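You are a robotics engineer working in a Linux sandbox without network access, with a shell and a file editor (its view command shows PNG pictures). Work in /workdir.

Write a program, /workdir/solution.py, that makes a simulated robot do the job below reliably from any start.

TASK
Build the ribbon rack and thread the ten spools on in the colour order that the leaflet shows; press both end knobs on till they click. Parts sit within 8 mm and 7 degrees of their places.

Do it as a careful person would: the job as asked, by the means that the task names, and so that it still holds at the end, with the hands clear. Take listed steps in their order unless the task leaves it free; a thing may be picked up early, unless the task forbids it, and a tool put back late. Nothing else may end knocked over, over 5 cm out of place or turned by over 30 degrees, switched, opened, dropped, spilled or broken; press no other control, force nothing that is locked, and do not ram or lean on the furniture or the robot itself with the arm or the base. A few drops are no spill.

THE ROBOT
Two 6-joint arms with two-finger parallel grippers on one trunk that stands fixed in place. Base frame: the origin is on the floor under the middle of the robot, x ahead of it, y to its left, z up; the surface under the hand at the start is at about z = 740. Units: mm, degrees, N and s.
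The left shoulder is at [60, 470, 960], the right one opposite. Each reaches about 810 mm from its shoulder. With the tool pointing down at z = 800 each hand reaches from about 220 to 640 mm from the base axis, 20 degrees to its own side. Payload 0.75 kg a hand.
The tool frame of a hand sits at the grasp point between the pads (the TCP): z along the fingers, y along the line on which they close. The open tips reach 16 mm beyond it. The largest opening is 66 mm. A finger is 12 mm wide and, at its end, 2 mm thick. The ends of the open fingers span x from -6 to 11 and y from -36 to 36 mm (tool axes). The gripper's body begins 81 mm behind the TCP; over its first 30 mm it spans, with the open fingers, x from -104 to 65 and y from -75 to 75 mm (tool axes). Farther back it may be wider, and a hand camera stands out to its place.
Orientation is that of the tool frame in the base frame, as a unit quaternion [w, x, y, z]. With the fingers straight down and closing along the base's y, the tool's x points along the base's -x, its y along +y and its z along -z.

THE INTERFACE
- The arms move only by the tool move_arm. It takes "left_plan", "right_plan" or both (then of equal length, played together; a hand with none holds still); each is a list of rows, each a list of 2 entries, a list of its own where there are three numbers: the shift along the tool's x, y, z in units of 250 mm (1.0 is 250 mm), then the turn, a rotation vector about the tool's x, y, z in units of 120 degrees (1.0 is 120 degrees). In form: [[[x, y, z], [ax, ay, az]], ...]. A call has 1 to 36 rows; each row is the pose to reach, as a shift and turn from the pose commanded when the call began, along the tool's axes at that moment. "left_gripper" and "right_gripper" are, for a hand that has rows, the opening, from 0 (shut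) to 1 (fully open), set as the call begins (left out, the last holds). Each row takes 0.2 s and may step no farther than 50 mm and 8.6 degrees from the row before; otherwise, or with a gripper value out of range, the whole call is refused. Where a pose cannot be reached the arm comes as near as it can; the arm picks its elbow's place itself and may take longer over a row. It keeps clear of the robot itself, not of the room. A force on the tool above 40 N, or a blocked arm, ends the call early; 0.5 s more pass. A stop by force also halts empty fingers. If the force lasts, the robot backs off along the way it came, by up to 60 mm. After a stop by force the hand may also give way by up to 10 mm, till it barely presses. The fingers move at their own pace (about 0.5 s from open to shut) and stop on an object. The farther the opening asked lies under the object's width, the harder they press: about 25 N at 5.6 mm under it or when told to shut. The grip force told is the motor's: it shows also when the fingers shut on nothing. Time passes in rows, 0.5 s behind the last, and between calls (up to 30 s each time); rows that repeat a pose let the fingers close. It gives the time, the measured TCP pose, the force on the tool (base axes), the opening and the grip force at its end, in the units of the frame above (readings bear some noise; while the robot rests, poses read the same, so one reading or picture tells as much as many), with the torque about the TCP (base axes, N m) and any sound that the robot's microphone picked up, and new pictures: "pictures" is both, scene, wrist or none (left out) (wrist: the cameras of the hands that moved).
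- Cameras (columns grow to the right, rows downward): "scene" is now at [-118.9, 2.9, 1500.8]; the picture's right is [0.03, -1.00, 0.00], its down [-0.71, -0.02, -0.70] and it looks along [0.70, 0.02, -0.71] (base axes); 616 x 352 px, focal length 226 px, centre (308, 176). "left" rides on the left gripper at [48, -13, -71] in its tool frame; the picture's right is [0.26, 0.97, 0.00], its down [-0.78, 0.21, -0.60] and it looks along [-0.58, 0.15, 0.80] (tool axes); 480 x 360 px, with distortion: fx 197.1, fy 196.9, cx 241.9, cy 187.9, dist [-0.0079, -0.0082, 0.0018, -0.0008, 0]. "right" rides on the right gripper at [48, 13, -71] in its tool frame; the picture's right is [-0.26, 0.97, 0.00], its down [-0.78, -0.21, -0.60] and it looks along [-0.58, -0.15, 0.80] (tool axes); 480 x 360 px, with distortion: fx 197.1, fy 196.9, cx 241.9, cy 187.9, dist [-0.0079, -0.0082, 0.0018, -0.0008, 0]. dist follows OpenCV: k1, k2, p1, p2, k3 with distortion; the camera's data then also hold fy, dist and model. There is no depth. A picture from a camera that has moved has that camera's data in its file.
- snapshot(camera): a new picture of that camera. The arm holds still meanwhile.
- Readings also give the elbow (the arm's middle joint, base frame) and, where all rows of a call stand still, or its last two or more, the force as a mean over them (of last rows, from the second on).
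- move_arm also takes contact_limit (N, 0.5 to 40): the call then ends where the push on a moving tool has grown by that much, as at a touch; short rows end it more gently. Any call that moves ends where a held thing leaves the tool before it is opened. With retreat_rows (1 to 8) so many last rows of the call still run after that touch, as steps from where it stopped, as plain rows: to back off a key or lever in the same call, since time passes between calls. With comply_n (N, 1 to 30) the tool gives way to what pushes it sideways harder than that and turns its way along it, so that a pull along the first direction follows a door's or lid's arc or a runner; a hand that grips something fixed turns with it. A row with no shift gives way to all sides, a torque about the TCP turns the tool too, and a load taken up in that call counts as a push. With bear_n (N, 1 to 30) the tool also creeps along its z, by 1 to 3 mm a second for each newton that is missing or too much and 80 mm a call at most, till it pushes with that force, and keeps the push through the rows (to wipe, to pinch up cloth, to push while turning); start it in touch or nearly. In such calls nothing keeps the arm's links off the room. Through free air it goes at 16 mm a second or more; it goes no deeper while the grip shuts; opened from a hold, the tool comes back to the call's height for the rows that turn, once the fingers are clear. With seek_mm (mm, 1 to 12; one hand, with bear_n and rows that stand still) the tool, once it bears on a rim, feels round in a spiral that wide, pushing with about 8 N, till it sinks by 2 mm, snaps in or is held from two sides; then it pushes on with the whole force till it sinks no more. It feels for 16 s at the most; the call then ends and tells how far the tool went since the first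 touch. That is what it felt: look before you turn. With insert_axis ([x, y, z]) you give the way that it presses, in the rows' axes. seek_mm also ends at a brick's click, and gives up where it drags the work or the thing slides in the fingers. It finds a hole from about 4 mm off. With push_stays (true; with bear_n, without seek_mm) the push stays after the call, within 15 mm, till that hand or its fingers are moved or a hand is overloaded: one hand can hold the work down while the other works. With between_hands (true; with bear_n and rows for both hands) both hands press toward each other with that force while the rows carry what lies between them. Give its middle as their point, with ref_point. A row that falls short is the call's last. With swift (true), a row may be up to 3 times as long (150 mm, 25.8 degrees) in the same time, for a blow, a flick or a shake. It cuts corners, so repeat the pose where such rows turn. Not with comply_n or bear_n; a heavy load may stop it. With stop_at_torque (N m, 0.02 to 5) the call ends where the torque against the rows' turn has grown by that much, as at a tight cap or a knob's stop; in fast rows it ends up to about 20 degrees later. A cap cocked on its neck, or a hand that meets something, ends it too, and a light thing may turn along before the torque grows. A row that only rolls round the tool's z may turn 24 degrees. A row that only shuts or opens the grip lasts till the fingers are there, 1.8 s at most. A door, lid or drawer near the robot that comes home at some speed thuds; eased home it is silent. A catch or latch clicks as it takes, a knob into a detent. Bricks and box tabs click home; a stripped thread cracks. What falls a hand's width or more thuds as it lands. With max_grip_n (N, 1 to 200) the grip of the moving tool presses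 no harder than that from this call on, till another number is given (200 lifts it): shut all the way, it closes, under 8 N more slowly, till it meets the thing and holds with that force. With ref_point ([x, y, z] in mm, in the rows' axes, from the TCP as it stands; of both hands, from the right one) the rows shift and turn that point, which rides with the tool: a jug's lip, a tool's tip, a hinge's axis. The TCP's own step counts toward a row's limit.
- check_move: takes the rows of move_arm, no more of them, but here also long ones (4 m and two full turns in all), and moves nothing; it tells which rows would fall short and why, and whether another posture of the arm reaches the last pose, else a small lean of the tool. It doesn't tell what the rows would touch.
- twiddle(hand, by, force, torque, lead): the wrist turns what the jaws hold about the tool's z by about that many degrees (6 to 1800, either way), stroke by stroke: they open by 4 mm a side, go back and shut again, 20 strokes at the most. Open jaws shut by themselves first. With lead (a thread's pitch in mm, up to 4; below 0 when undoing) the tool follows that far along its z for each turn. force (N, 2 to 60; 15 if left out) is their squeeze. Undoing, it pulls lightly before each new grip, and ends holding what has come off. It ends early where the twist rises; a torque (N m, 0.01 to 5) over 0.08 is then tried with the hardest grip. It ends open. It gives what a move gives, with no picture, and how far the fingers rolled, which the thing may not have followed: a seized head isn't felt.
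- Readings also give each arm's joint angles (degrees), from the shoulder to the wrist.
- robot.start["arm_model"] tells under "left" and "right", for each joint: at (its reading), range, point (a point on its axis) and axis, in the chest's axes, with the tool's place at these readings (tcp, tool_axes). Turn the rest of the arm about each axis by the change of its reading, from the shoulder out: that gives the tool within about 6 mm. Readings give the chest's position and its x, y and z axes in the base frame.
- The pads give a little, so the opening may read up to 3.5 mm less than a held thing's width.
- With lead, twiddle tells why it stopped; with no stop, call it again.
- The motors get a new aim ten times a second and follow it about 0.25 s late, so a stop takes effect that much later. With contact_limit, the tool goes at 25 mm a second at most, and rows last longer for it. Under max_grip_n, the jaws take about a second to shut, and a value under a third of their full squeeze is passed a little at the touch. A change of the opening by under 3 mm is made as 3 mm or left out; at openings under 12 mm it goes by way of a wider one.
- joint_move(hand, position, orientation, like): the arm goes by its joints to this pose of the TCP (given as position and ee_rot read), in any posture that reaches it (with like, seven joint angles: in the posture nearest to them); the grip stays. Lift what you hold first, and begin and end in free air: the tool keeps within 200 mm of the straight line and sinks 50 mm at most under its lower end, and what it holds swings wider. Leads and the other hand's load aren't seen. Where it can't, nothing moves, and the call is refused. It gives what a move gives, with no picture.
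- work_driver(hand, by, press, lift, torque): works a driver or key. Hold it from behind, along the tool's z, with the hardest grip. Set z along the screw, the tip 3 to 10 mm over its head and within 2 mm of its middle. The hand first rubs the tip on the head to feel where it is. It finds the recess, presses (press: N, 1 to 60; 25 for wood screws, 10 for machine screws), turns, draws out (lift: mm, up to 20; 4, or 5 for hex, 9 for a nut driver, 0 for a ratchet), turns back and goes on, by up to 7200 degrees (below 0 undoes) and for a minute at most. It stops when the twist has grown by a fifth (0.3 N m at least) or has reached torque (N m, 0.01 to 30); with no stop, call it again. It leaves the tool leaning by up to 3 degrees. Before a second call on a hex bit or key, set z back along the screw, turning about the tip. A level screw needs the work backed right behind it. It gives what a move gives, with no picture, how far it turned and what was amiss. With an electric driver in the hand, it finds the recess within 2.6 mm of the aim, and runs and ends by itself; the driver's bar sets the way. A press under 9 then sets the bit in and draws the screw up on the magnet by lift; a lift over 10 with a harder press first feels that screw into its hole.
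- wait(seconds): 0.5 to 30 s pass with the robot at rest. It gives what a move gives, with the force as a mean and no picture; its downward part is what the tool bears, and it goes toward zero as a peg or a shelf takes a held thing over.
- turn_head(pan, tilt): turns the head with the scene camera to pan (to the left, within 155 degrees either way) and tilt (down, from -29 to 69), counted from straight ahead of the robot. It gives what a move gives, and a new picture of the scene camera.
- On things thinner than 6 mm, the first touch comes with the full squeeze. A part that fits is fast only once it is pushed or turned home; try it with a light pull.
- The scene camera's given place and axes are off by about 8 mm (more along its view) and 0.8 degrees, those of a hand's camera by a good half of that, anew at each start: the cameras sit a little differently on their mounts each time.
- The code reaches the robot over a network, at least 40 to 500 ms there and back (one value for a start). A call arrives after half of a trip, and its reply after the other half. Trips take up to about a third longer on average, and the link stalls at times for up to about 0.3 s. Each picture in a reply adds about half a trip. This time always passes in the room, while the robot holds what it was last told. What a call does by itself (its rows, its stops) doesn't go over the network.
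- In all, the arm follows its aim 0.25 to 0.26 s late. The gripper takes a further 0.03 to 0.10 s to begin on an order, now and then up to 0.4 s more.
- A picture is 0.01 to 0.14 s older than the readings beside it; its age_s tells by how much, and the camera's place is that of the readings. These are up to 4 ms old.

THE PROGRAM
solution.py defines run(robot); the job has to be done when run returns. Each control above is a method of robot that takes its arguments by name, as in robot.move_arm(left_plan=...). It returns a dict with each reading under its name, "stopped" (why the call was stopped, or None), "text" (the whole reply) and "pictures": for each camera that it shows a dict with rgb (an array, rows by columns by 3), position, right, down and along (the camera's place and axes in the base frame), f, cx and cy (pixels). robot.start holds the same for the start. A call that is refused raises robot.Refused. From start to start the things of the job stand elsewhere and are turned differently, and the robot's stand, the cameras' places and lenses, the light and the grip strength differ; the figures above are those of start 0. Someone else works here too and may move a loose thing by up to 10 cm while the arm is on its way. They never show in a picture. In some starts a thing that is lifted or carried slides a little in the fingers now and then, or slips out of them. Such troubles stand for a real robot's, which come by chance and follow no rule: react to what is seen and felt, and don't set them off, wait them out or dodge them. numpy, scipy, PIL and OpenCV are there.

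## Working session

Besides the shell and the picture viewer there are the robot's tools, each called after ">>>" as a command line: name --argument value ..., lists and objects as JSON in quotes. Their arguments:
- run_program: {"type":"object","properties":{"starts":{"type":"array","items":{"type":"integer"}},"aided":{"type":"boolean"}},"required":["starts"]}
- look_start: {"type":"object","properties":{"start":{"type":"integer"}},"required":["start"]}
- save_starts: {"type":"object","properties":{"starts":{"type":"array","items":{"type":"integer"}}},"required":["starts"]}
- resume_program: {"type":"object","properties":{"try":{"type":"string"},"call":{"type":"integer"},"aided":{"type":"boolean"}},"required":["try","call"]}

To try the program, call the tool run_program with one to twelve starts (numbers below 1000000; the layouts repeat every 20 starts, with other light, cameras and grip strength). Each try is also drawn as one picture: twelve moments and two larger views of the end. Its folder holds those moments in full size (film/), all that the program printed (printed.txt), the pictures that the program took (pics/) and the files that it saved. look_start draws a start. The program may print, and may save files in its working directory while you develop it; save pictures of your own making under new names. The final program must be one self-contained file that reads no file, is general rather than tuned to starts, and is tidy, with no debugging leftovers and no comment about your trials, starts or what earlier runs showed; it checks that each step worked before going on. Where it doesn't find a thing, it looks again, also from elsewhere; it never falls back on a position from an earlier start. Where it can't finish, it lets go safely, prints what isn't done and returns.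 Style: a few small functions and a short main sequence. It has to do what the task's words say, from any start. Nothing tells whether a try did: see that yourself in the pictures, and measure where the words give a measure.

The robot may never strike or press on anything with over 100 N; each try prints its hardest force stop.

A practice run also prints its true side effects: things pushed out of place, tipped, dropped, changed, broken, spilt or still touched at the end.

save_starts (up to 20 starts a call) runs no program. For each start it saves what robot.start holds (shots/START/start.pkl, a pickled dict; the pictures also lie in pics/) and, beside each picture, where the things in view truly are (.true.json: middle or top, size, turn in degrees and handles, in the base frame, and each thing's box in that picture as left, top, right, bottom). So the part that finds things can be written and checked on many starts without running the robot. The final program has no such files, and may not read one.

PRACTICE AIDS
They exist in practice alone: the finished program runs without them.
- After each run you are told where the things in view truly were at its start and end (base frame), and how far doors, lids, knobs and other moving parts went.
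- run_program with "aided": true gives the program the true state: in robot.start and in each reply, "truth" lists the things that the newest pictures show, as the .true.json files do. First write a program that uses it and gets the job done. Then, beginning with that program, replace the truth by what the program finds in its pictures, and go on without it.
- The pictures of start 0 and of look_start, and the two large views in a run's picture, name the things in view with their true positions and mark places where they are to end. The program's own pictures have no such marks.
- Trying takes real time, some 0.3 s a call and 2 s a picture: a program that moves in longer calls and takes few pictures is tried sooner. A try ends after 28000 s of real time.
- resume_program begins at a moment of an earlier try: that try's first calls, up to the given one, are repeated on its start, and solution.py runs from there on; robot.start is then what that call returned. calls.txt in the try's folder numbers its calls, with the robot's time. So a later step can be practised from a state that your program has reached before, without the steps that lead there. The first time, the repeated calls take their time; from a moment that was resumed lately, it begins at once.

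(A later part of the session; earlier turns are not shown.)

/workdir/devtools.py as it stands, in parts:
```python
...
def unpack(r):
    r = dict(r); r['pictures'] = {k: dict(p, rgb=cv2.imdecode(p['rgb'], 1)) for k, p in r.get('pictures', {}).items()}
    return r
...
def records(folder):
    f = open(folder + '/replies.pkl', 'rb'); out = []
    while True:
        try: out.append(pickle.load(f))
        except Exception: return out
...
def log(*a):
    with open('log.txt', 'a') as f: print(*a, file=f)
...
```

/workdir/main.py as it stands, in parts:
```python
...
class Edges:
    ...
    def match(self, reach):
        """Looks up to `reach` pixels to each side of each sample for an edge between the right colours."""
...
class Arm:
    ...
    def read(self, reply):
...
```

```bash
cd /workdir/runs; sed -n 940,975p 055_start6006/log.txt | cut -c1-220; echo; sed -n 975,1012p 055_start6007/log.txt | cut -c1-220; echo; sed -n 1058,1084p 055_start6013/log.txt | cut -c1-220; grep -n -E "KNOB|ROD_|TIE_|HEAD_" ../src/a_shapes.py | head -40
```

```text
    held [ 3.2 -0.2 13.9] [48.53  0.   30.43] base [-0.3  0.2  0.1] upr [-0.   1.3]
   [495] r n1 miss [ 0.9 -0.7 -0.2] q [  52.   64.   55. -115.   19. -130.] F [-7.5 -8.7  6.5] open 23.1
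  advance to 5: at 5.6 [ 1.  -0.1] tilt [ 0.4  0.2 -0.1] F [-7.5 -8.7  6.5] 
   [496] r n2 miss [0.  0.6 1.3] q [  52.   65.   53. -112.   19. -133.] F [-7.7 -9.1  5.6] open 23.1
  advance to 2: at 0.9 [0.  1.4] tilt [ 0.4  0.1 -0.1] F [-7.7 -9.1  5.6] 
   [497] r n1 miss [ 0.9 -1.3  0.6] q [  52.   65.   52. -111.   19. -134.] F [-8.3 -8.3  6.1] open 23.1
  advance to -2: at -0.8 [1.  0.7] tilt [ 0.4  0.1 -0.1] F [-8.3 -8.3  6.1] 
   [498] r n2 miss [ 2.5 -3.2 -1.4] q [  53.   66.   50. -107.   19. -138.] F [ -9.2 -12.3   7.1] open 23.1
  advance to -6: at -2.2 [ 2.8 -1.3] tilt [ 0.   0.  -0.7] F [ -9.2 -12.3   7.1] 
   [499] r n2 miss [ 1.8  0.5 -0.1] q [  53.   67.   48. -104.   19. -141.] F [-5.8 -6.6  6.5] open 23.1
  advance to -9: at -9.5 [ 1.9 -0.1] tilt [ 0.1 -0.3 -0.1] F [-5.8 -6.6  6.5] 
[500] right camera 5.4s kit:158/0.99/0.74 far:0/0.00/-1.00? far:25/0.84/0.50
    held [ 3.6 -0.2 13. ] [48.7  -0.06 30.2 ] base [-0.1 -0.5 -0.1] upr [-0.   1.2]
  [492-500] lead_in ('right', np.True_, array([3.8, 2.5, 0.4]))
   [501] r n4 miss [1.9 3.7 9.3] q [  53.   69.   45. -103.   19. -142.] F [-7.4 -7.8 11.4] open 23.1
   [502] r n2 miss [ 1.5 -0.9 -0.3] q [  53.   68.   47. -101.   18. -144.] F [ 3.4  5.2 -6.3] open 23.1
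  [500-502] borne True
  [502-502] feed 1: left 0.7
  [503] together F [-4.4  1.   0.6] at [ 0.5 -0.2 -0. ] F [-0.8 -1.1  0.3] at [-2.8  2.1 -0.1]
  [502-503] squeeze False
   [504] r n4 miss [ 1.8  1.7 10.2] q [  53.   69.   46. -104.   19. -140.] F [-7.  -6.4 11.2] open 23.1
   [505] r n2 miss [ 1.4 -3.   0.8] q [  53.   67.   48. -105.   19. -140.] F [ 7.7  9.9 -8.6] open 23.1
  [503-505] borne True
   [508] r n5 miss [ 1.1  1.  -1.7] q [  55.   52.   76. -127.   26. -113.] F [ 7.4  9.1 -5.8] open 38.1
   [511] l n3 miss [-1.3  2.3 -1.8] q [ -6.  47.  62. -31.  80.  92.] F [ 0.6  0.6 -5.1] open 38.4
[511] left camera 1.1s kit:212/0.85/0.85 far:35/0.74/0.62
[512] left camera 0.9s kit:222/0.82/0.85 far:0/0.00/-1.00?
[513] left camera 1.2s kit:235/0.83/0.85 far:0/0.00/-1.00?
   [514] l n18 miss [ 0.4 -3.8  3.1] q [-41.  45.  51.  16.  68. 138.] F [-6.   6.4  0.7] open 66.0
[514] left camera 1.4s kit:617/0.96/0.86 far:20/0.25/0.10!
   [515] l n7 miss [-0.8  0.1 -3. ] q [-32.  40.  63.  -5.  59. 114.] F [13.1 -9.3 -1.1] open 66.0
[515] left camera 0.9s kit:619/0.93/0.78 far:21/0.00/0.00!
!! [515] FAILURE in confirm: the far knob is not where it should be @ ['confirm']
== recover False
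   [518] r n7 miss [-2.1 -0.9 -1.7] q [  59.   40.   96. -132.   33. -104.] F [ 5.2  7.8 -6.4] open 38.1
== find far knob

   [504] r n2 miss [-0.1 -0.1 -0.6] q [ 51.  62.  44.  -8.  30. 137.] F [-10.6 -14.8   3. ] open 22.6
  advance to -2: at -2.0 [-0.2 -0.6] tilt [0.2 0.1 0.3] F [-10.6 -14.8   3. ] 
   [505] r n1 miss [ 0.  -0.6 -0.3] q [ 52.  63.  42. -10.  32. 138.] F [-5.3 -8.4  2.5] open 22.6
  advance to -6: at -4.8 [ 0.  -0.3] tilt [-0.2 -0.1 -0.1] F [-5.3 -8.4  2.5] 
   [506] r n2 miss [ 0.4 -0.2 -0.5] q [ 52.  64.  40.  -9.  33. 138.] F [-11.8 -14.6   1.6] open 22.6
  advance to -9: at -8.8 [ 0.4 -0.5] tilt [ 0.1  0.1 -0.1] F [-11.8 -14.6   1.6] 
[507] right camera 0.4s kit:191/0.94/0.82 far:1/1.00/-1.00? far:25/0.84/0.31? near:16/0.19/0.76!
    held [-0.2  0.5 12.1] [49.45  0.34 28.94] base [ 0.1 -0.9  0. ] upr [0.1 1.4]
  [499-507] lead_in ('right', np.True_, array([5.5, 0.5, 0.4]))
   [508] r n4 miss [1.4 3.  9.3] q [ 52.  65.  39.  -9.  31. 138.] F [-5.2 -7.2  5.6] open 22.6
   [509] r n2 miss [ 0.1 -0.1 -1.2] q [ 52.  64.  40.  -9.  33. 138.] F [11.5 17.  -0.3] open 22.6
  [507-509] borne True
  [509-509] feed 2: left 1.8
  [510] together F [-0.4  0.1 -0.3] at [ 0.4 -0.2 -0.1] F [ 0.9  1.1 -0.2] at [-1.5  3.5  0.4]
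  [509-510] squeeze False
   [511] r n4 miss [2.1 0.4 9.4] q [ 52.  65.  39.  -8.  31. 138.] F [-11.  -13.6  10.3] open 22.4
   [512] r n2 miss [0.5 0.  0.3] q [ 52.  65.  39.  -8.  32. 138.] F [10.5 13.6 -0.1] open 22.4
  [510-512] borne True
   [515] r n5 miss [ 0.3  0.2 -3. ] q [ 53.  47.  66. -14.  24. 143.] F [ 9.6 12.  -3.1] open 38.4
   [518] l n3 miss [ 0.6 -0.2  0.7] q [ -4.  38.  77. -38.  77.  95.] F [-1.6 -1.  -4.7] open 38.4
[518] left camera 3.1s kit:271/0.70/0.84 far:35/0.74/0.60
[519] left camera 0.9s kit:281/0.71/0.85 far:0/0.00/-1.00?
[520] left camera 1.6s kit:275/0.74/0.85 far:0/0.00/-1.00?
   [522] l n33 miss [-0.8  0.6  0.1] q [ -28.   44.   55.  -22.   78. -105.] F [-14.4   8.7  -1.8] open 66.0
[522] left camera 2.5s kit:625/0.93/0.86 far:29/0.86/0.71
  [518-522] confirm ('far knob', False, array([   0.52, -167.07,    0.72,    0.27,   -0.  ,    0.02]))
== push home far rod
   [523] r n34 miss [-1.2  0.5  1.3] q [ -0. -15. 105.   0.  85.   0.] F [6.1 1.1 2.5] open 38.4
   [524] l n18 miss [-2.6 -1.4 -0.2] q [  6.  36.  90. -55.  73. -59.] F [-0.2 -0.7  3.1] open 66.0
[524] left camera 0.8s kit:611/0.85/0.86 far:43/0.91/0.55
  [524-524] confirm ('far rod', True, array([ 0.  , 21.87,  0.  ,  0.  , -0.  , -0.  ]))
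  [522-524] push_home 0.9
## checkpoint poke524 call 524
== poke on far rod
   [525] l n25 miss [ 0.   0.5 -0.9] q [ -4.  39.  76. -38.  77.  95.] F [-9.6  0.1  0.8] open 66.0
[525] left camera 0.7s kit:318/0.83/0.85 far:35/0.71/0.60
  [525-525] confirm ('far rod', True, array([ 0. , 21.9,  0. ,  0. , -0. , -0. ]))
   [526] l n2 miss [-0.1 -0.3 -0. ] q [ -5.  39.  78. -39.  74.  95.] F [2.1 0.1 2.6] open 40.0

   [557] r n2 miss [ 0.4 -0.9 -0.3] q [ 48.  49.  57.  14.  61. 133.] F [ -9.5 -11.4   0.4] open 22.6
  advance to -9: at -8.1 [ 0.5 -0.3] tilt [ 0.  -0.1  0.1] F [ -9.5 -11.4   0.4] 
[558] right camera 1.8s kit:337/0.80/0.71 near:4/0.75/-1.00? near:30/0.63/0.43
    held [-0.3  0.3 11.6] [55.41  0.46 14.55] base [-0.3 -0.5 -0.1] upr [-0.2  1.5]
  [550-558] lead_in ('right', np.True_, array([6.4, 0.4, 0.6]))
   [559] r n4 miss [0.6 1.2 6.7] q [ 48.  50.  57.  14.  60. 133.] F [ 4.1  1.  11.4] open 22.6
   [560] r n2 miss [-0.5 -0.9 -1.8] q [ 48.  49.  58.  14.  61. 132.] F [10.6 11.6 -0.4] open 22.6
  [558-560] borne True
   [561] r n2 miss [-0.  -1.  -1.6] q [ 48.  50.  56.  13.  62. 133.] F [-10.  -12.2  -1.4] open 22.6
  [560-561] feed 3: left 1.1
  [562] together F [ 2.8  0.1 -0.9] at [ 0.1  0.  -0.4] F [ 8.   9.9 -0.4] at [-0.6  2.5  0.2]
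  [561-562] squeeze True
   [563] r n4 miss [1.3 0.1 8.7] q [ 48.  50.  56.  13.  61. 133.] F [-0.9 -1.3 11.1] open 22.6
   [564] r n1 miss [ 0.1 -0.9 -0.8] q [ 48.  50.  56.  13.  62. 133.] F [ 8.9  7.  -0.4] open 22.6
  [562-564] borne True
   [567] r n5 miss [-0.2  0.1 -0.9] q [ 47.  43.  57.  13.  69. 133.] F [ 0.   0.5 -4.4] open 38.5
   [570] l n3 miss [ 0.5  0.7 -0.6] q [-24.  26.  96. -31.  58.  82.] F [-0.2 -1.  -5.4] open 38.5
[570] left camera 5.8s kit:288/0.74/0.78 near:38/0.79/0.76 yellow:18/0.56/0.21! green:17/0.24/0.09!
[571] left camera 1.0s kit:295/0.75/0.77 near:0/0.00/-1.00? yellow:19/0.37/0.23! green:18/0.28/0.12!
[572] left camera 2.7s kit:294/0.73/0.77 near:0/0.00/-1.00? yellow:19/0.42/0.19! green:18/0.06/0.12!
   [574] l n28 miss [-0.5 -0.9  0.4] q [-38.  29.  91. -49.  42. -72.] F [-6.5  5.4  1.3] open 66.0
[574] left camera 1.5s kit:827/0.86/0.67 near:32/0.34/0.20!
   [575] l n9 miss [ 0.5  0.2 -0.7] q [ -34.   42.   69.  -43.   64. -109.] F [-10.5   6.3   0.5] open 66.0
[575] left camera 1.4s kit:872/0.85/0.74 near:25/0.04/0.08!
!! [575] FAILURE in confirm: the near knob is not where it should be @ ['confirm']
== recover False
   [577] l n7 miss [0.7 0.9 1.6] q [ -29.   36.   68.  -41.   72. -110.] F [ 0.4 -0.2 -5.2] open 66.0
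194:ROD_RESTS = [(x, y) for x in (-133.4, -189.4) for y in (-104.2, -1)]
195:HOLES, HOLE_HEIGHT, UPRIGHT_HALF, ROD_DROOP = {"far": 43, "near": -43}, 69.2, 21, .8
196:ROD_LENGTH, HEAD_LENGTH, TIE_HALF, KNOB_HALF, KNOB_BORE = 169.7, 19, 3.8, 10, 14
197:SPOOL_WIDTH, SPOOL_PLAY, KNOB_WIDTH = 20, 3.3, 24
207:ROD_HOMES = {"far": (-133.4, 21.3, 18), "near": (-189.4, 21.3, 18)}
208:KNOB_HOMES = {"far": (-150.2, 109.2, 11.9), "near": (-150.2, 172.2, 11.9)}
209:UPRIGHT_HOME, TIE_HOME = (4.8, 93.2, 0), (4.8, 176, 16)
216:        shapes += [box("wood", around(x + side * 8.85, 3.45), around(y, 4.8), (0, 17.8)) for x, y in ROD_RESTS]
217:        shapes += [box("wood", around(KNOB_HOMES["far"][0] + side * 12.55, 2.85), (86, 195.6), (0, 4)),
218:                   box("wood", around(TIE_HOME[0], 25), around(TIE_HOME[1] + side * 7.55, 2.95), (0, 7.9))]
```

```bash
cd /workdir; cat tile.py crop.py; ls runs/055_start6006/ov | sed -n 150,260p | tr '\n' ' '; ls runs/055_start6006/pics | tail -n 120 | head -n 60 | tr '\n' ' '
```

```text
import cv2,sys,numpy as np
# usage: tile.py out scale cols [-r] files...
out=sys.argv[1]; sc=float(sys.argv[2]); cols=int(sys.argv[3]); fs=sys.argv[4:]
rot=False
if fs[0]=='-r': rot=True; fs=fs[1:]
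ims=[]
for f in fs:
    im=cv2.imread(f)
    if rot: im=cv2.rotate(im,cv2.ROTATE_180)
    im=cv2.resize(im,None,fx=sc,fy=sc,interpolation=cv2.INTER_CUBIC if sc>1 else cv2.INTER_AREA)
    cv2.putText(im,f.split('/')[-1][:-4],(3,14),0,0.5,(0,255,255),1)
    ims.append(im)
h=max(i.shape[0] for i in ims); w=max(i.shape[1] for i in ims)
rows=(len(ims)+cols-1)//cols
o=np.zeros((rows*h,cols*w,3),np.uint8)
for k,im in enumerate(ims):
    o[k//cols*h:k//cols*h+im.shape[0],k%cols*w:k%cols*w+im.shape[1]]=im
cv2.imwrite(out,o)
import cv2,sys,numpy as np
# crop.py out x0 y0 w h scale cols files
out=sys.argv[1]; x,y,w,h=map(int,sys.argv[2:6]); sc=float(sys.argv[6]); cols=int(sys.argv[7]); ims=[]
for f in sys.argv[8:]:
    im=cv2.imread(f)
    if im.shape[1]==480: im=cv2.resize(cv2.rotate(im,cv2.ROTATE_180),None,fx=2,fy=2,interpolation=cv2.INTER_CUBIC)
    im=cv2.resize(im[y:y+h,x:x+w],None,fx=sc,fy=sc,interpolation=cv2.INTER_CUBIC); cv2.putText(im,f.split('/')[-1][:-4],(3,14),0,0.5,(0,255,255),1); ims.append(im)
while len(ims)%cols: ims.append(ims[0]*0)
cv2.imwrite(out,np.vstack([np.hstack(ims[k:k+cols]) for k in range(0,len(ims),cols)]))
494.jpg 500.jpg 511.jpg 512.jpg 513.jpg 514.jpg 515.jpg 521.jpg 522.jpg 523.jpg 524.jpg 525.jpg 526.jpg 527.jpg 528.jpg 529.jpg 532.jpg 533.jpg 534.jpg 535.jpg 536.jpg 537.jpg 539.jpg 542.jpg 543.jpg 544.jpg 545.jpg 546.jpg 547.jpg 548.jpg 549.jpg 551.jpg 561.jpg 564.jpg 565.jpg 566.jpg 567.jpg 568.jpg 569.jpg 570.jpg 579.jpg 582.jpg 583.jpg 584.jpg 585.jpg 586.jpg 587.jpg 588.jpg 589.jpg 591.jpg 594.jpg 595.jpg 596.jpg 597.jpg 598.jpg 599.jpg 600.jpg 603.jpg 604.jpg 605.jpg 606.jpg 607.jpg 608.jpg 609.jpg 610.jpg 611.jpg 569_left.json 569_left.png 576_left.json 576_left.png 577_left.json 577_left.png 578_left.json 578_left.png 579_left.json 579_left.png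 580_left.json 580_left.png 581_left.json 581_left.png 582_left.json 582_left.png 583_left.json 583_left.png 584_left.json 584_left.png 588_left.json 588_left.png 589_left.json 589_left.png 590_left.json 590_left.png 591_left.json 591_left.png 592_left.json 592_left.png 593_left.json 593_left.png 595_left.json 595_left.png 599_left.json 599_left.png 600_left.json 600_left.png 601_left.json 601_left.png 602_left.json 602_left.png 603_left.json 603_left.png 604_left.json 604_left.png 605_left.json 605_left.png 606_left.json 606_left.png 608_left.json 608_left.png 619_left.json 619_left.png 622_left.json 622_left.png 623_left.json 623_left.png 624_left.json 624_left.png # NOTES (my own working notes)
```

```bash
cd /workdir; cat > t85.py <<'E'
import sys, re, glob, os
from devtools import *
os.makedirs('view/rel', exist_ok=True)
for f in glob.glob('view/rel/*'): os.remove(f)
out=[]
for d in sorted(glob.glob('runs/055_start*')):
    L=open(d+'/log.txt').read().split('\n'); R=None
    for i,l in enumerate(L):
        m=re.match(r'\s+\[(\d+)-(\d+)\] squeeze',l)
        if m and any('borne' in x for x in L[i+1:i+5]):
            R=R or records(d); c=int(m.group(2))
            fell = any('not where it should be' in x for x in L[i:i+20])
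            later = any('not where it should be' in x for x in L[i:i+48])
            heard=[(k,R[k][2].get('heard')) for k in range(c,min(c+35,len(R))) if R[k][2].get('heard')]
            k=next(k for k in range(c,c+12) if 'right' in R[k][2]['pictures'])
            lead=[x for x in L[i-14:i] if 'lead_in' in x]
            ch=[x for x in L[:i] if 'held [' in x][-1]
            print(d[-4:],c,'FELL' if fell else 'later' if later else 'ok',heard, lead[-1][-26:], ch[4:50], L[i-1][16:])
            name=f'view/rel/{d[-4:]}_{k}_{"FELL" if fell else "later" if later else "ok"}.png'
            cv2.imwrite(name, unpack(R[k][2])['pictures']['right']['rgb'][::-1,::-1,::-1])
E
python t85.py; python tile.py view/a.png 0.8 5 view/rel/*.png
```

```text
Traceback (most recent call last):
  File "/workdir/t85.py", line 18, in <module>
    print(d[-4:],c,'FELL' if fell else 'later' if later else 'ok',heard, lead[-1][-26:], ch[4:50], L[i-1][16:])
                                                                         ~~~~^^^^
IndexError: list index out of range
[ WARN:0@0.014] global loadsave.cpp:275 findDecoder imread_('view/rel/*.png'): can't open/read file: check file path/integrity
Traceback (most recent call last):
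  File "/workdir/tile.py", line 10, in <module>
    im=cv2.resize(im,None,fx=sc,fy=sc,interpolation=cv2.INTER_CUBIC if sc>1 else cv2.INTER_AREA)
cv2.error: OpenCV(4.12.0) /io/opencv/modules/imgproc/src/resize.cpp:4208: error: (-215:Assertion failed) !ssize.empty() in function 'resize'
```

View /workdir/view/a.png

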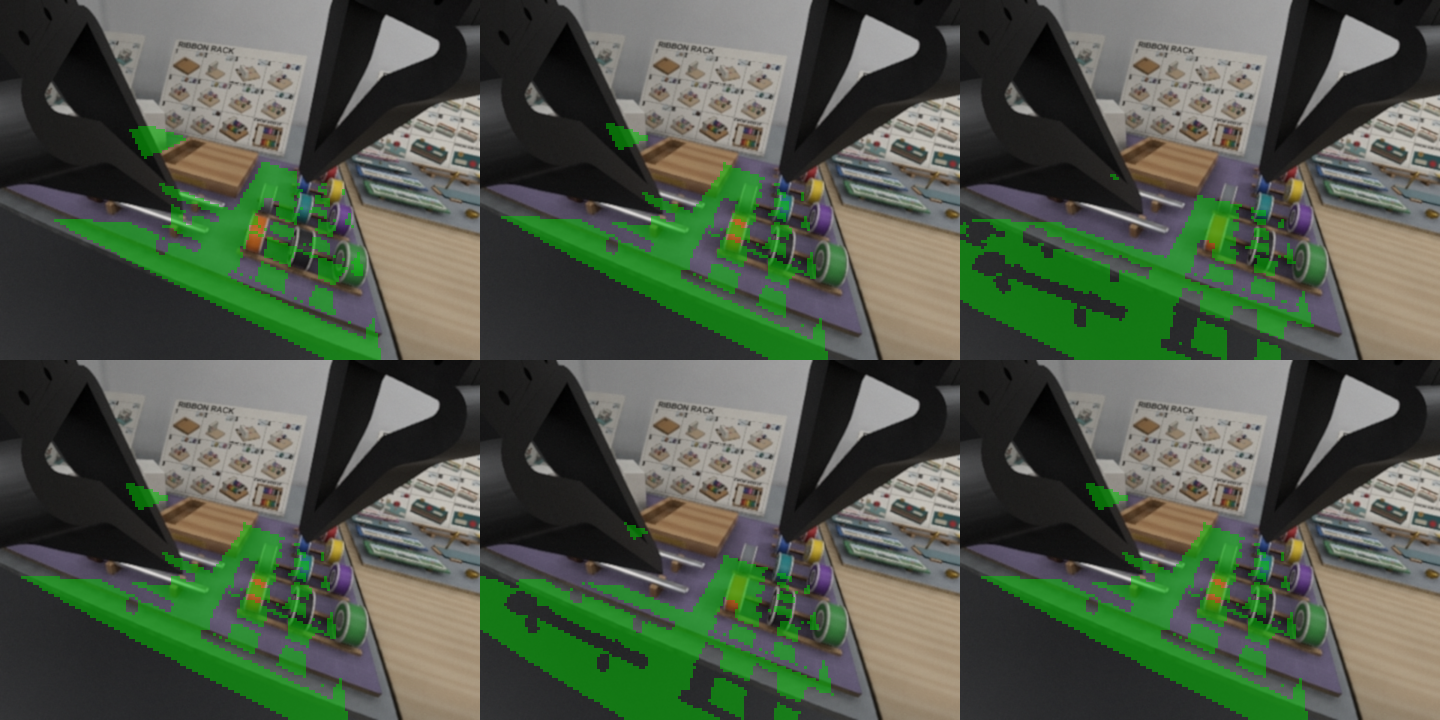

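```bash
cd /workdir; sed -i 's/L\[i-14:i\]/L[i-30:i]/' t85.py; python t85.py && python tile.py view/a.png 0.8 5 view/rel/*.png
```

```text
5014 603 ok [(629, 'snap')] _, array([8. , 0.9, 0.5])) held [ 0.3  0.1 13.2] [55.41  0.52 14.67] base  F [-1.9  0.7  1.1] at [ 0.5 -0.3 -1.1] F [-2.9 -3.4  0.2] at [-1.1  9.9  2. ]
6001 689 ok [(715, 'snap')] _, array([5.8, 1.7, 1. ])) held [ 2.1 -0.1 15.5] [37.99 -0.17 42.92] base  F [ 0.1 -0.1 -1.9] at [ 0.1  0.3 -0.3] F [-0.7  0.  -1.5] at [-0.9  2.4  0.9]
6001 765 FELL [] _, array([7.2, 1.3, 0.4])) held [ 1.3 -0.1 13.2] [-55.07  -0.11  15.81] b  F [ 1.1 -1.7 -3. ] at [-0.2 -0.1 -0.1] F [ 3.4  5.  -1.6] at [-1.   4.1  1.4]
6001 819 ok [(842, 'snap')] _, array([6.7, 1.9, 0.2])) held [ 0.6 -0.1 15.8] [57.3  -0.34  0.23] base  F [ 5.  -2.6 -0.8] at [-0.2 -0.1 -0.3] F [ 3.7  4.6 -1.3] at [-0.8  2.7  1.5]
6005 576 FELL [] _, array([6.7, 1.2, 0.3])) held [ 3.   0.1 13.2] [47.56 -0.29 31.97] base  F [13.3 -0.7 -0.4] at [-0.   0.2 -0.5] F [ 3.2  2.  -0.2] at [0.5 0.5 0.4]
6005 656 ok [(687, 'snap')] _, array([8.2, 1.7, 0.3])) held [-3.2 -0.  20.1] [-34.44   1.03  45.78] b  F [ 0.6  0.5 -0.9] at [ 0.4 -0.  -0.3] F [6.9 6.1 0.1] at [-1.8  2.3  1. ]
6005 741 FELL [] _, array([5.9, 1.6, 0.3])) held [ 0.1 -0.2 10.3] [-55.24   0.11  15.36] b  F [-0.9  0.7 -2. ] at [ 0.1  0.2 -0.2] F [-5.2 -8.7  1.3] at [0.  0.1 1. ]
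6005 803 later [] _, array([5.9, 2.1, 0.2])) held [-2.5  0.1 15.7] [-40.51   1.2   40.51] b  F [ 2.6 -0.1 -0.8] at [ 0.2  0.1 -0.2] F [10.1 10.9  0.2] at [-0.2  0.4  0.5]
6005 904 ok [(929, 'snap')] _, array([4.6, 0.8, 0.3])) held [ 0.7 -0.1 11.6] [-55.18   0.57  15.47] b  F [-3.9  0.8  2.2] at [ 0.3 -0.  -0.2] F [10.  18.1 -1.6] at [-1.2  2.2 -0. ]
6006 503 FELL [] _, array([3.8, 2.5, 0.4])) held [ 3.6 -0.2 13. ] [48.7  -0.06 30.2 ] base  F [-4.4  1.   0.6] at [ 0.5 -0.2 -0. ] F [-0.8 -1.1  0.3] at [-2.8  2.1 -0.1]
6007 510 ok [(537, 'snap')] _, array([5.5, 0.5, 0.4])) held [-0.2  0.5 12.1] [49.45  0.34 28.94] base  F [-0.4  0.1 -0.3] at [ 0.4 -0.2 -0.1] F [ 0.9  1.1 -0.2] at [-1.5  3.5  0.4]
6007 589 ok [(615, 'snap')] _, array([5.6, 1.3, 0.2])) held [ 0.4 -0.  12.6] [-55.18   0.11  15.36] b  F [-4.2 -0.4 -1.7] at [ 0.  -0.1 -0.3] F [ 5.5  8.8 -2.1] at [-0.7  2.9  1.5]
6009 525 ok [(556, 'snap')] _, array([7.4, 0.9, 0.9])) held [-0.2  0.1 10.2] [49.79 -0.29 28.42] base  F [-2.9  1.1  0.7] at [ 0.1 -0.2 -0.3] F [2.8 3.2 0.5] at [-0.9  1.9  0.5]
6009 617 FELL [] _, array([7.5, 1.9, 0.8])) held [ 0.5 -0.1 12.2] [-55.29   0.29  15.07] b  F [-1.9  0.1  1.4] at [ 0.3 -0.2 -0.3] F [10.  11.6  0.6] at [-1.5  2.5 -0. ]
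6009 788 ok [(816, 'snap')] _, array([7.1, 1.1, 0.5])) held [-3.1 -0.1 18.8] [-32.66  -0.46  47.1 ] b  F [ 0.5 -0.5 -0.7] at [ 0.3 -0.2 -0.1] F [-10.1  -5.1   1.1] at [-2.4  3.9  1.7]
6013 483 ok [(509, 'snap')] _, array([5.9, 2.5, 0.4])) held [-0.4 -0.  14.1] [55.29  0.34 14.96] base  F [ 2.1 -1.7 -2. ] at [-0.   0.1 -0.1] F [8.4 9.4 0.9] at [-1.9  4.   1.8]
6013 562 FELL [] _, array([6.4, 0.4, 0.6])) held [-0.3  0.3 11.6] [55.41  0.46 14.55] base  F [ 2.8  0.1 -0.9] at [ 0.1  0.  -0.4] F [ 8.   9.9 -0.4] at [-0.6  2.5  0.2]
6013 638 ok [(666, 'snap')] _, array([6.4, 0.9, 0.3])) held [ 1.2  0.1 11.7] [-55.24   0.06  15.24] b  F [-5.6  1.8 -2.4] at [-0.1  0.2 -0.2] F [-0.7 -0.8 -0.7] at [-0.6  2.9  1.7]
6017 506 later [] _, array([8.2, 2.5, 0.6])) held [ 0.6 -0.3 13.2] [55.64  0.57 13.75] base  F [ 7.9 -2.1 -1.5] at [ 0.1  0.2 -0.5] F [ 7.5  6.9 -2.2] at [-1.7  4.   1.2]
6017 621 ok [(655, 'snap')] _, array([5.5, 2.8, 0.2])) held [ 1.8 -0.4 14.1] [55.41 -0.17 14.61] base  F [ 1.9 -1.9  0.3] at [ 0.1  0.2 -0.2] F [ 8.3  7.7 -2.1] at [-0.4  2.3  1.5]
6017 710 FELL [] _, array([8.2, 0.8, 5.8])) held [ 1.5 -0.2 14.6] [55.12 -1.26 15.59] base  F [ 0.1 -1.   0.1] at [ 0.1 -0.1 -0.2] F [-8.2 -6.2 -1.4] at [-2.   1.6  1.6]
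```

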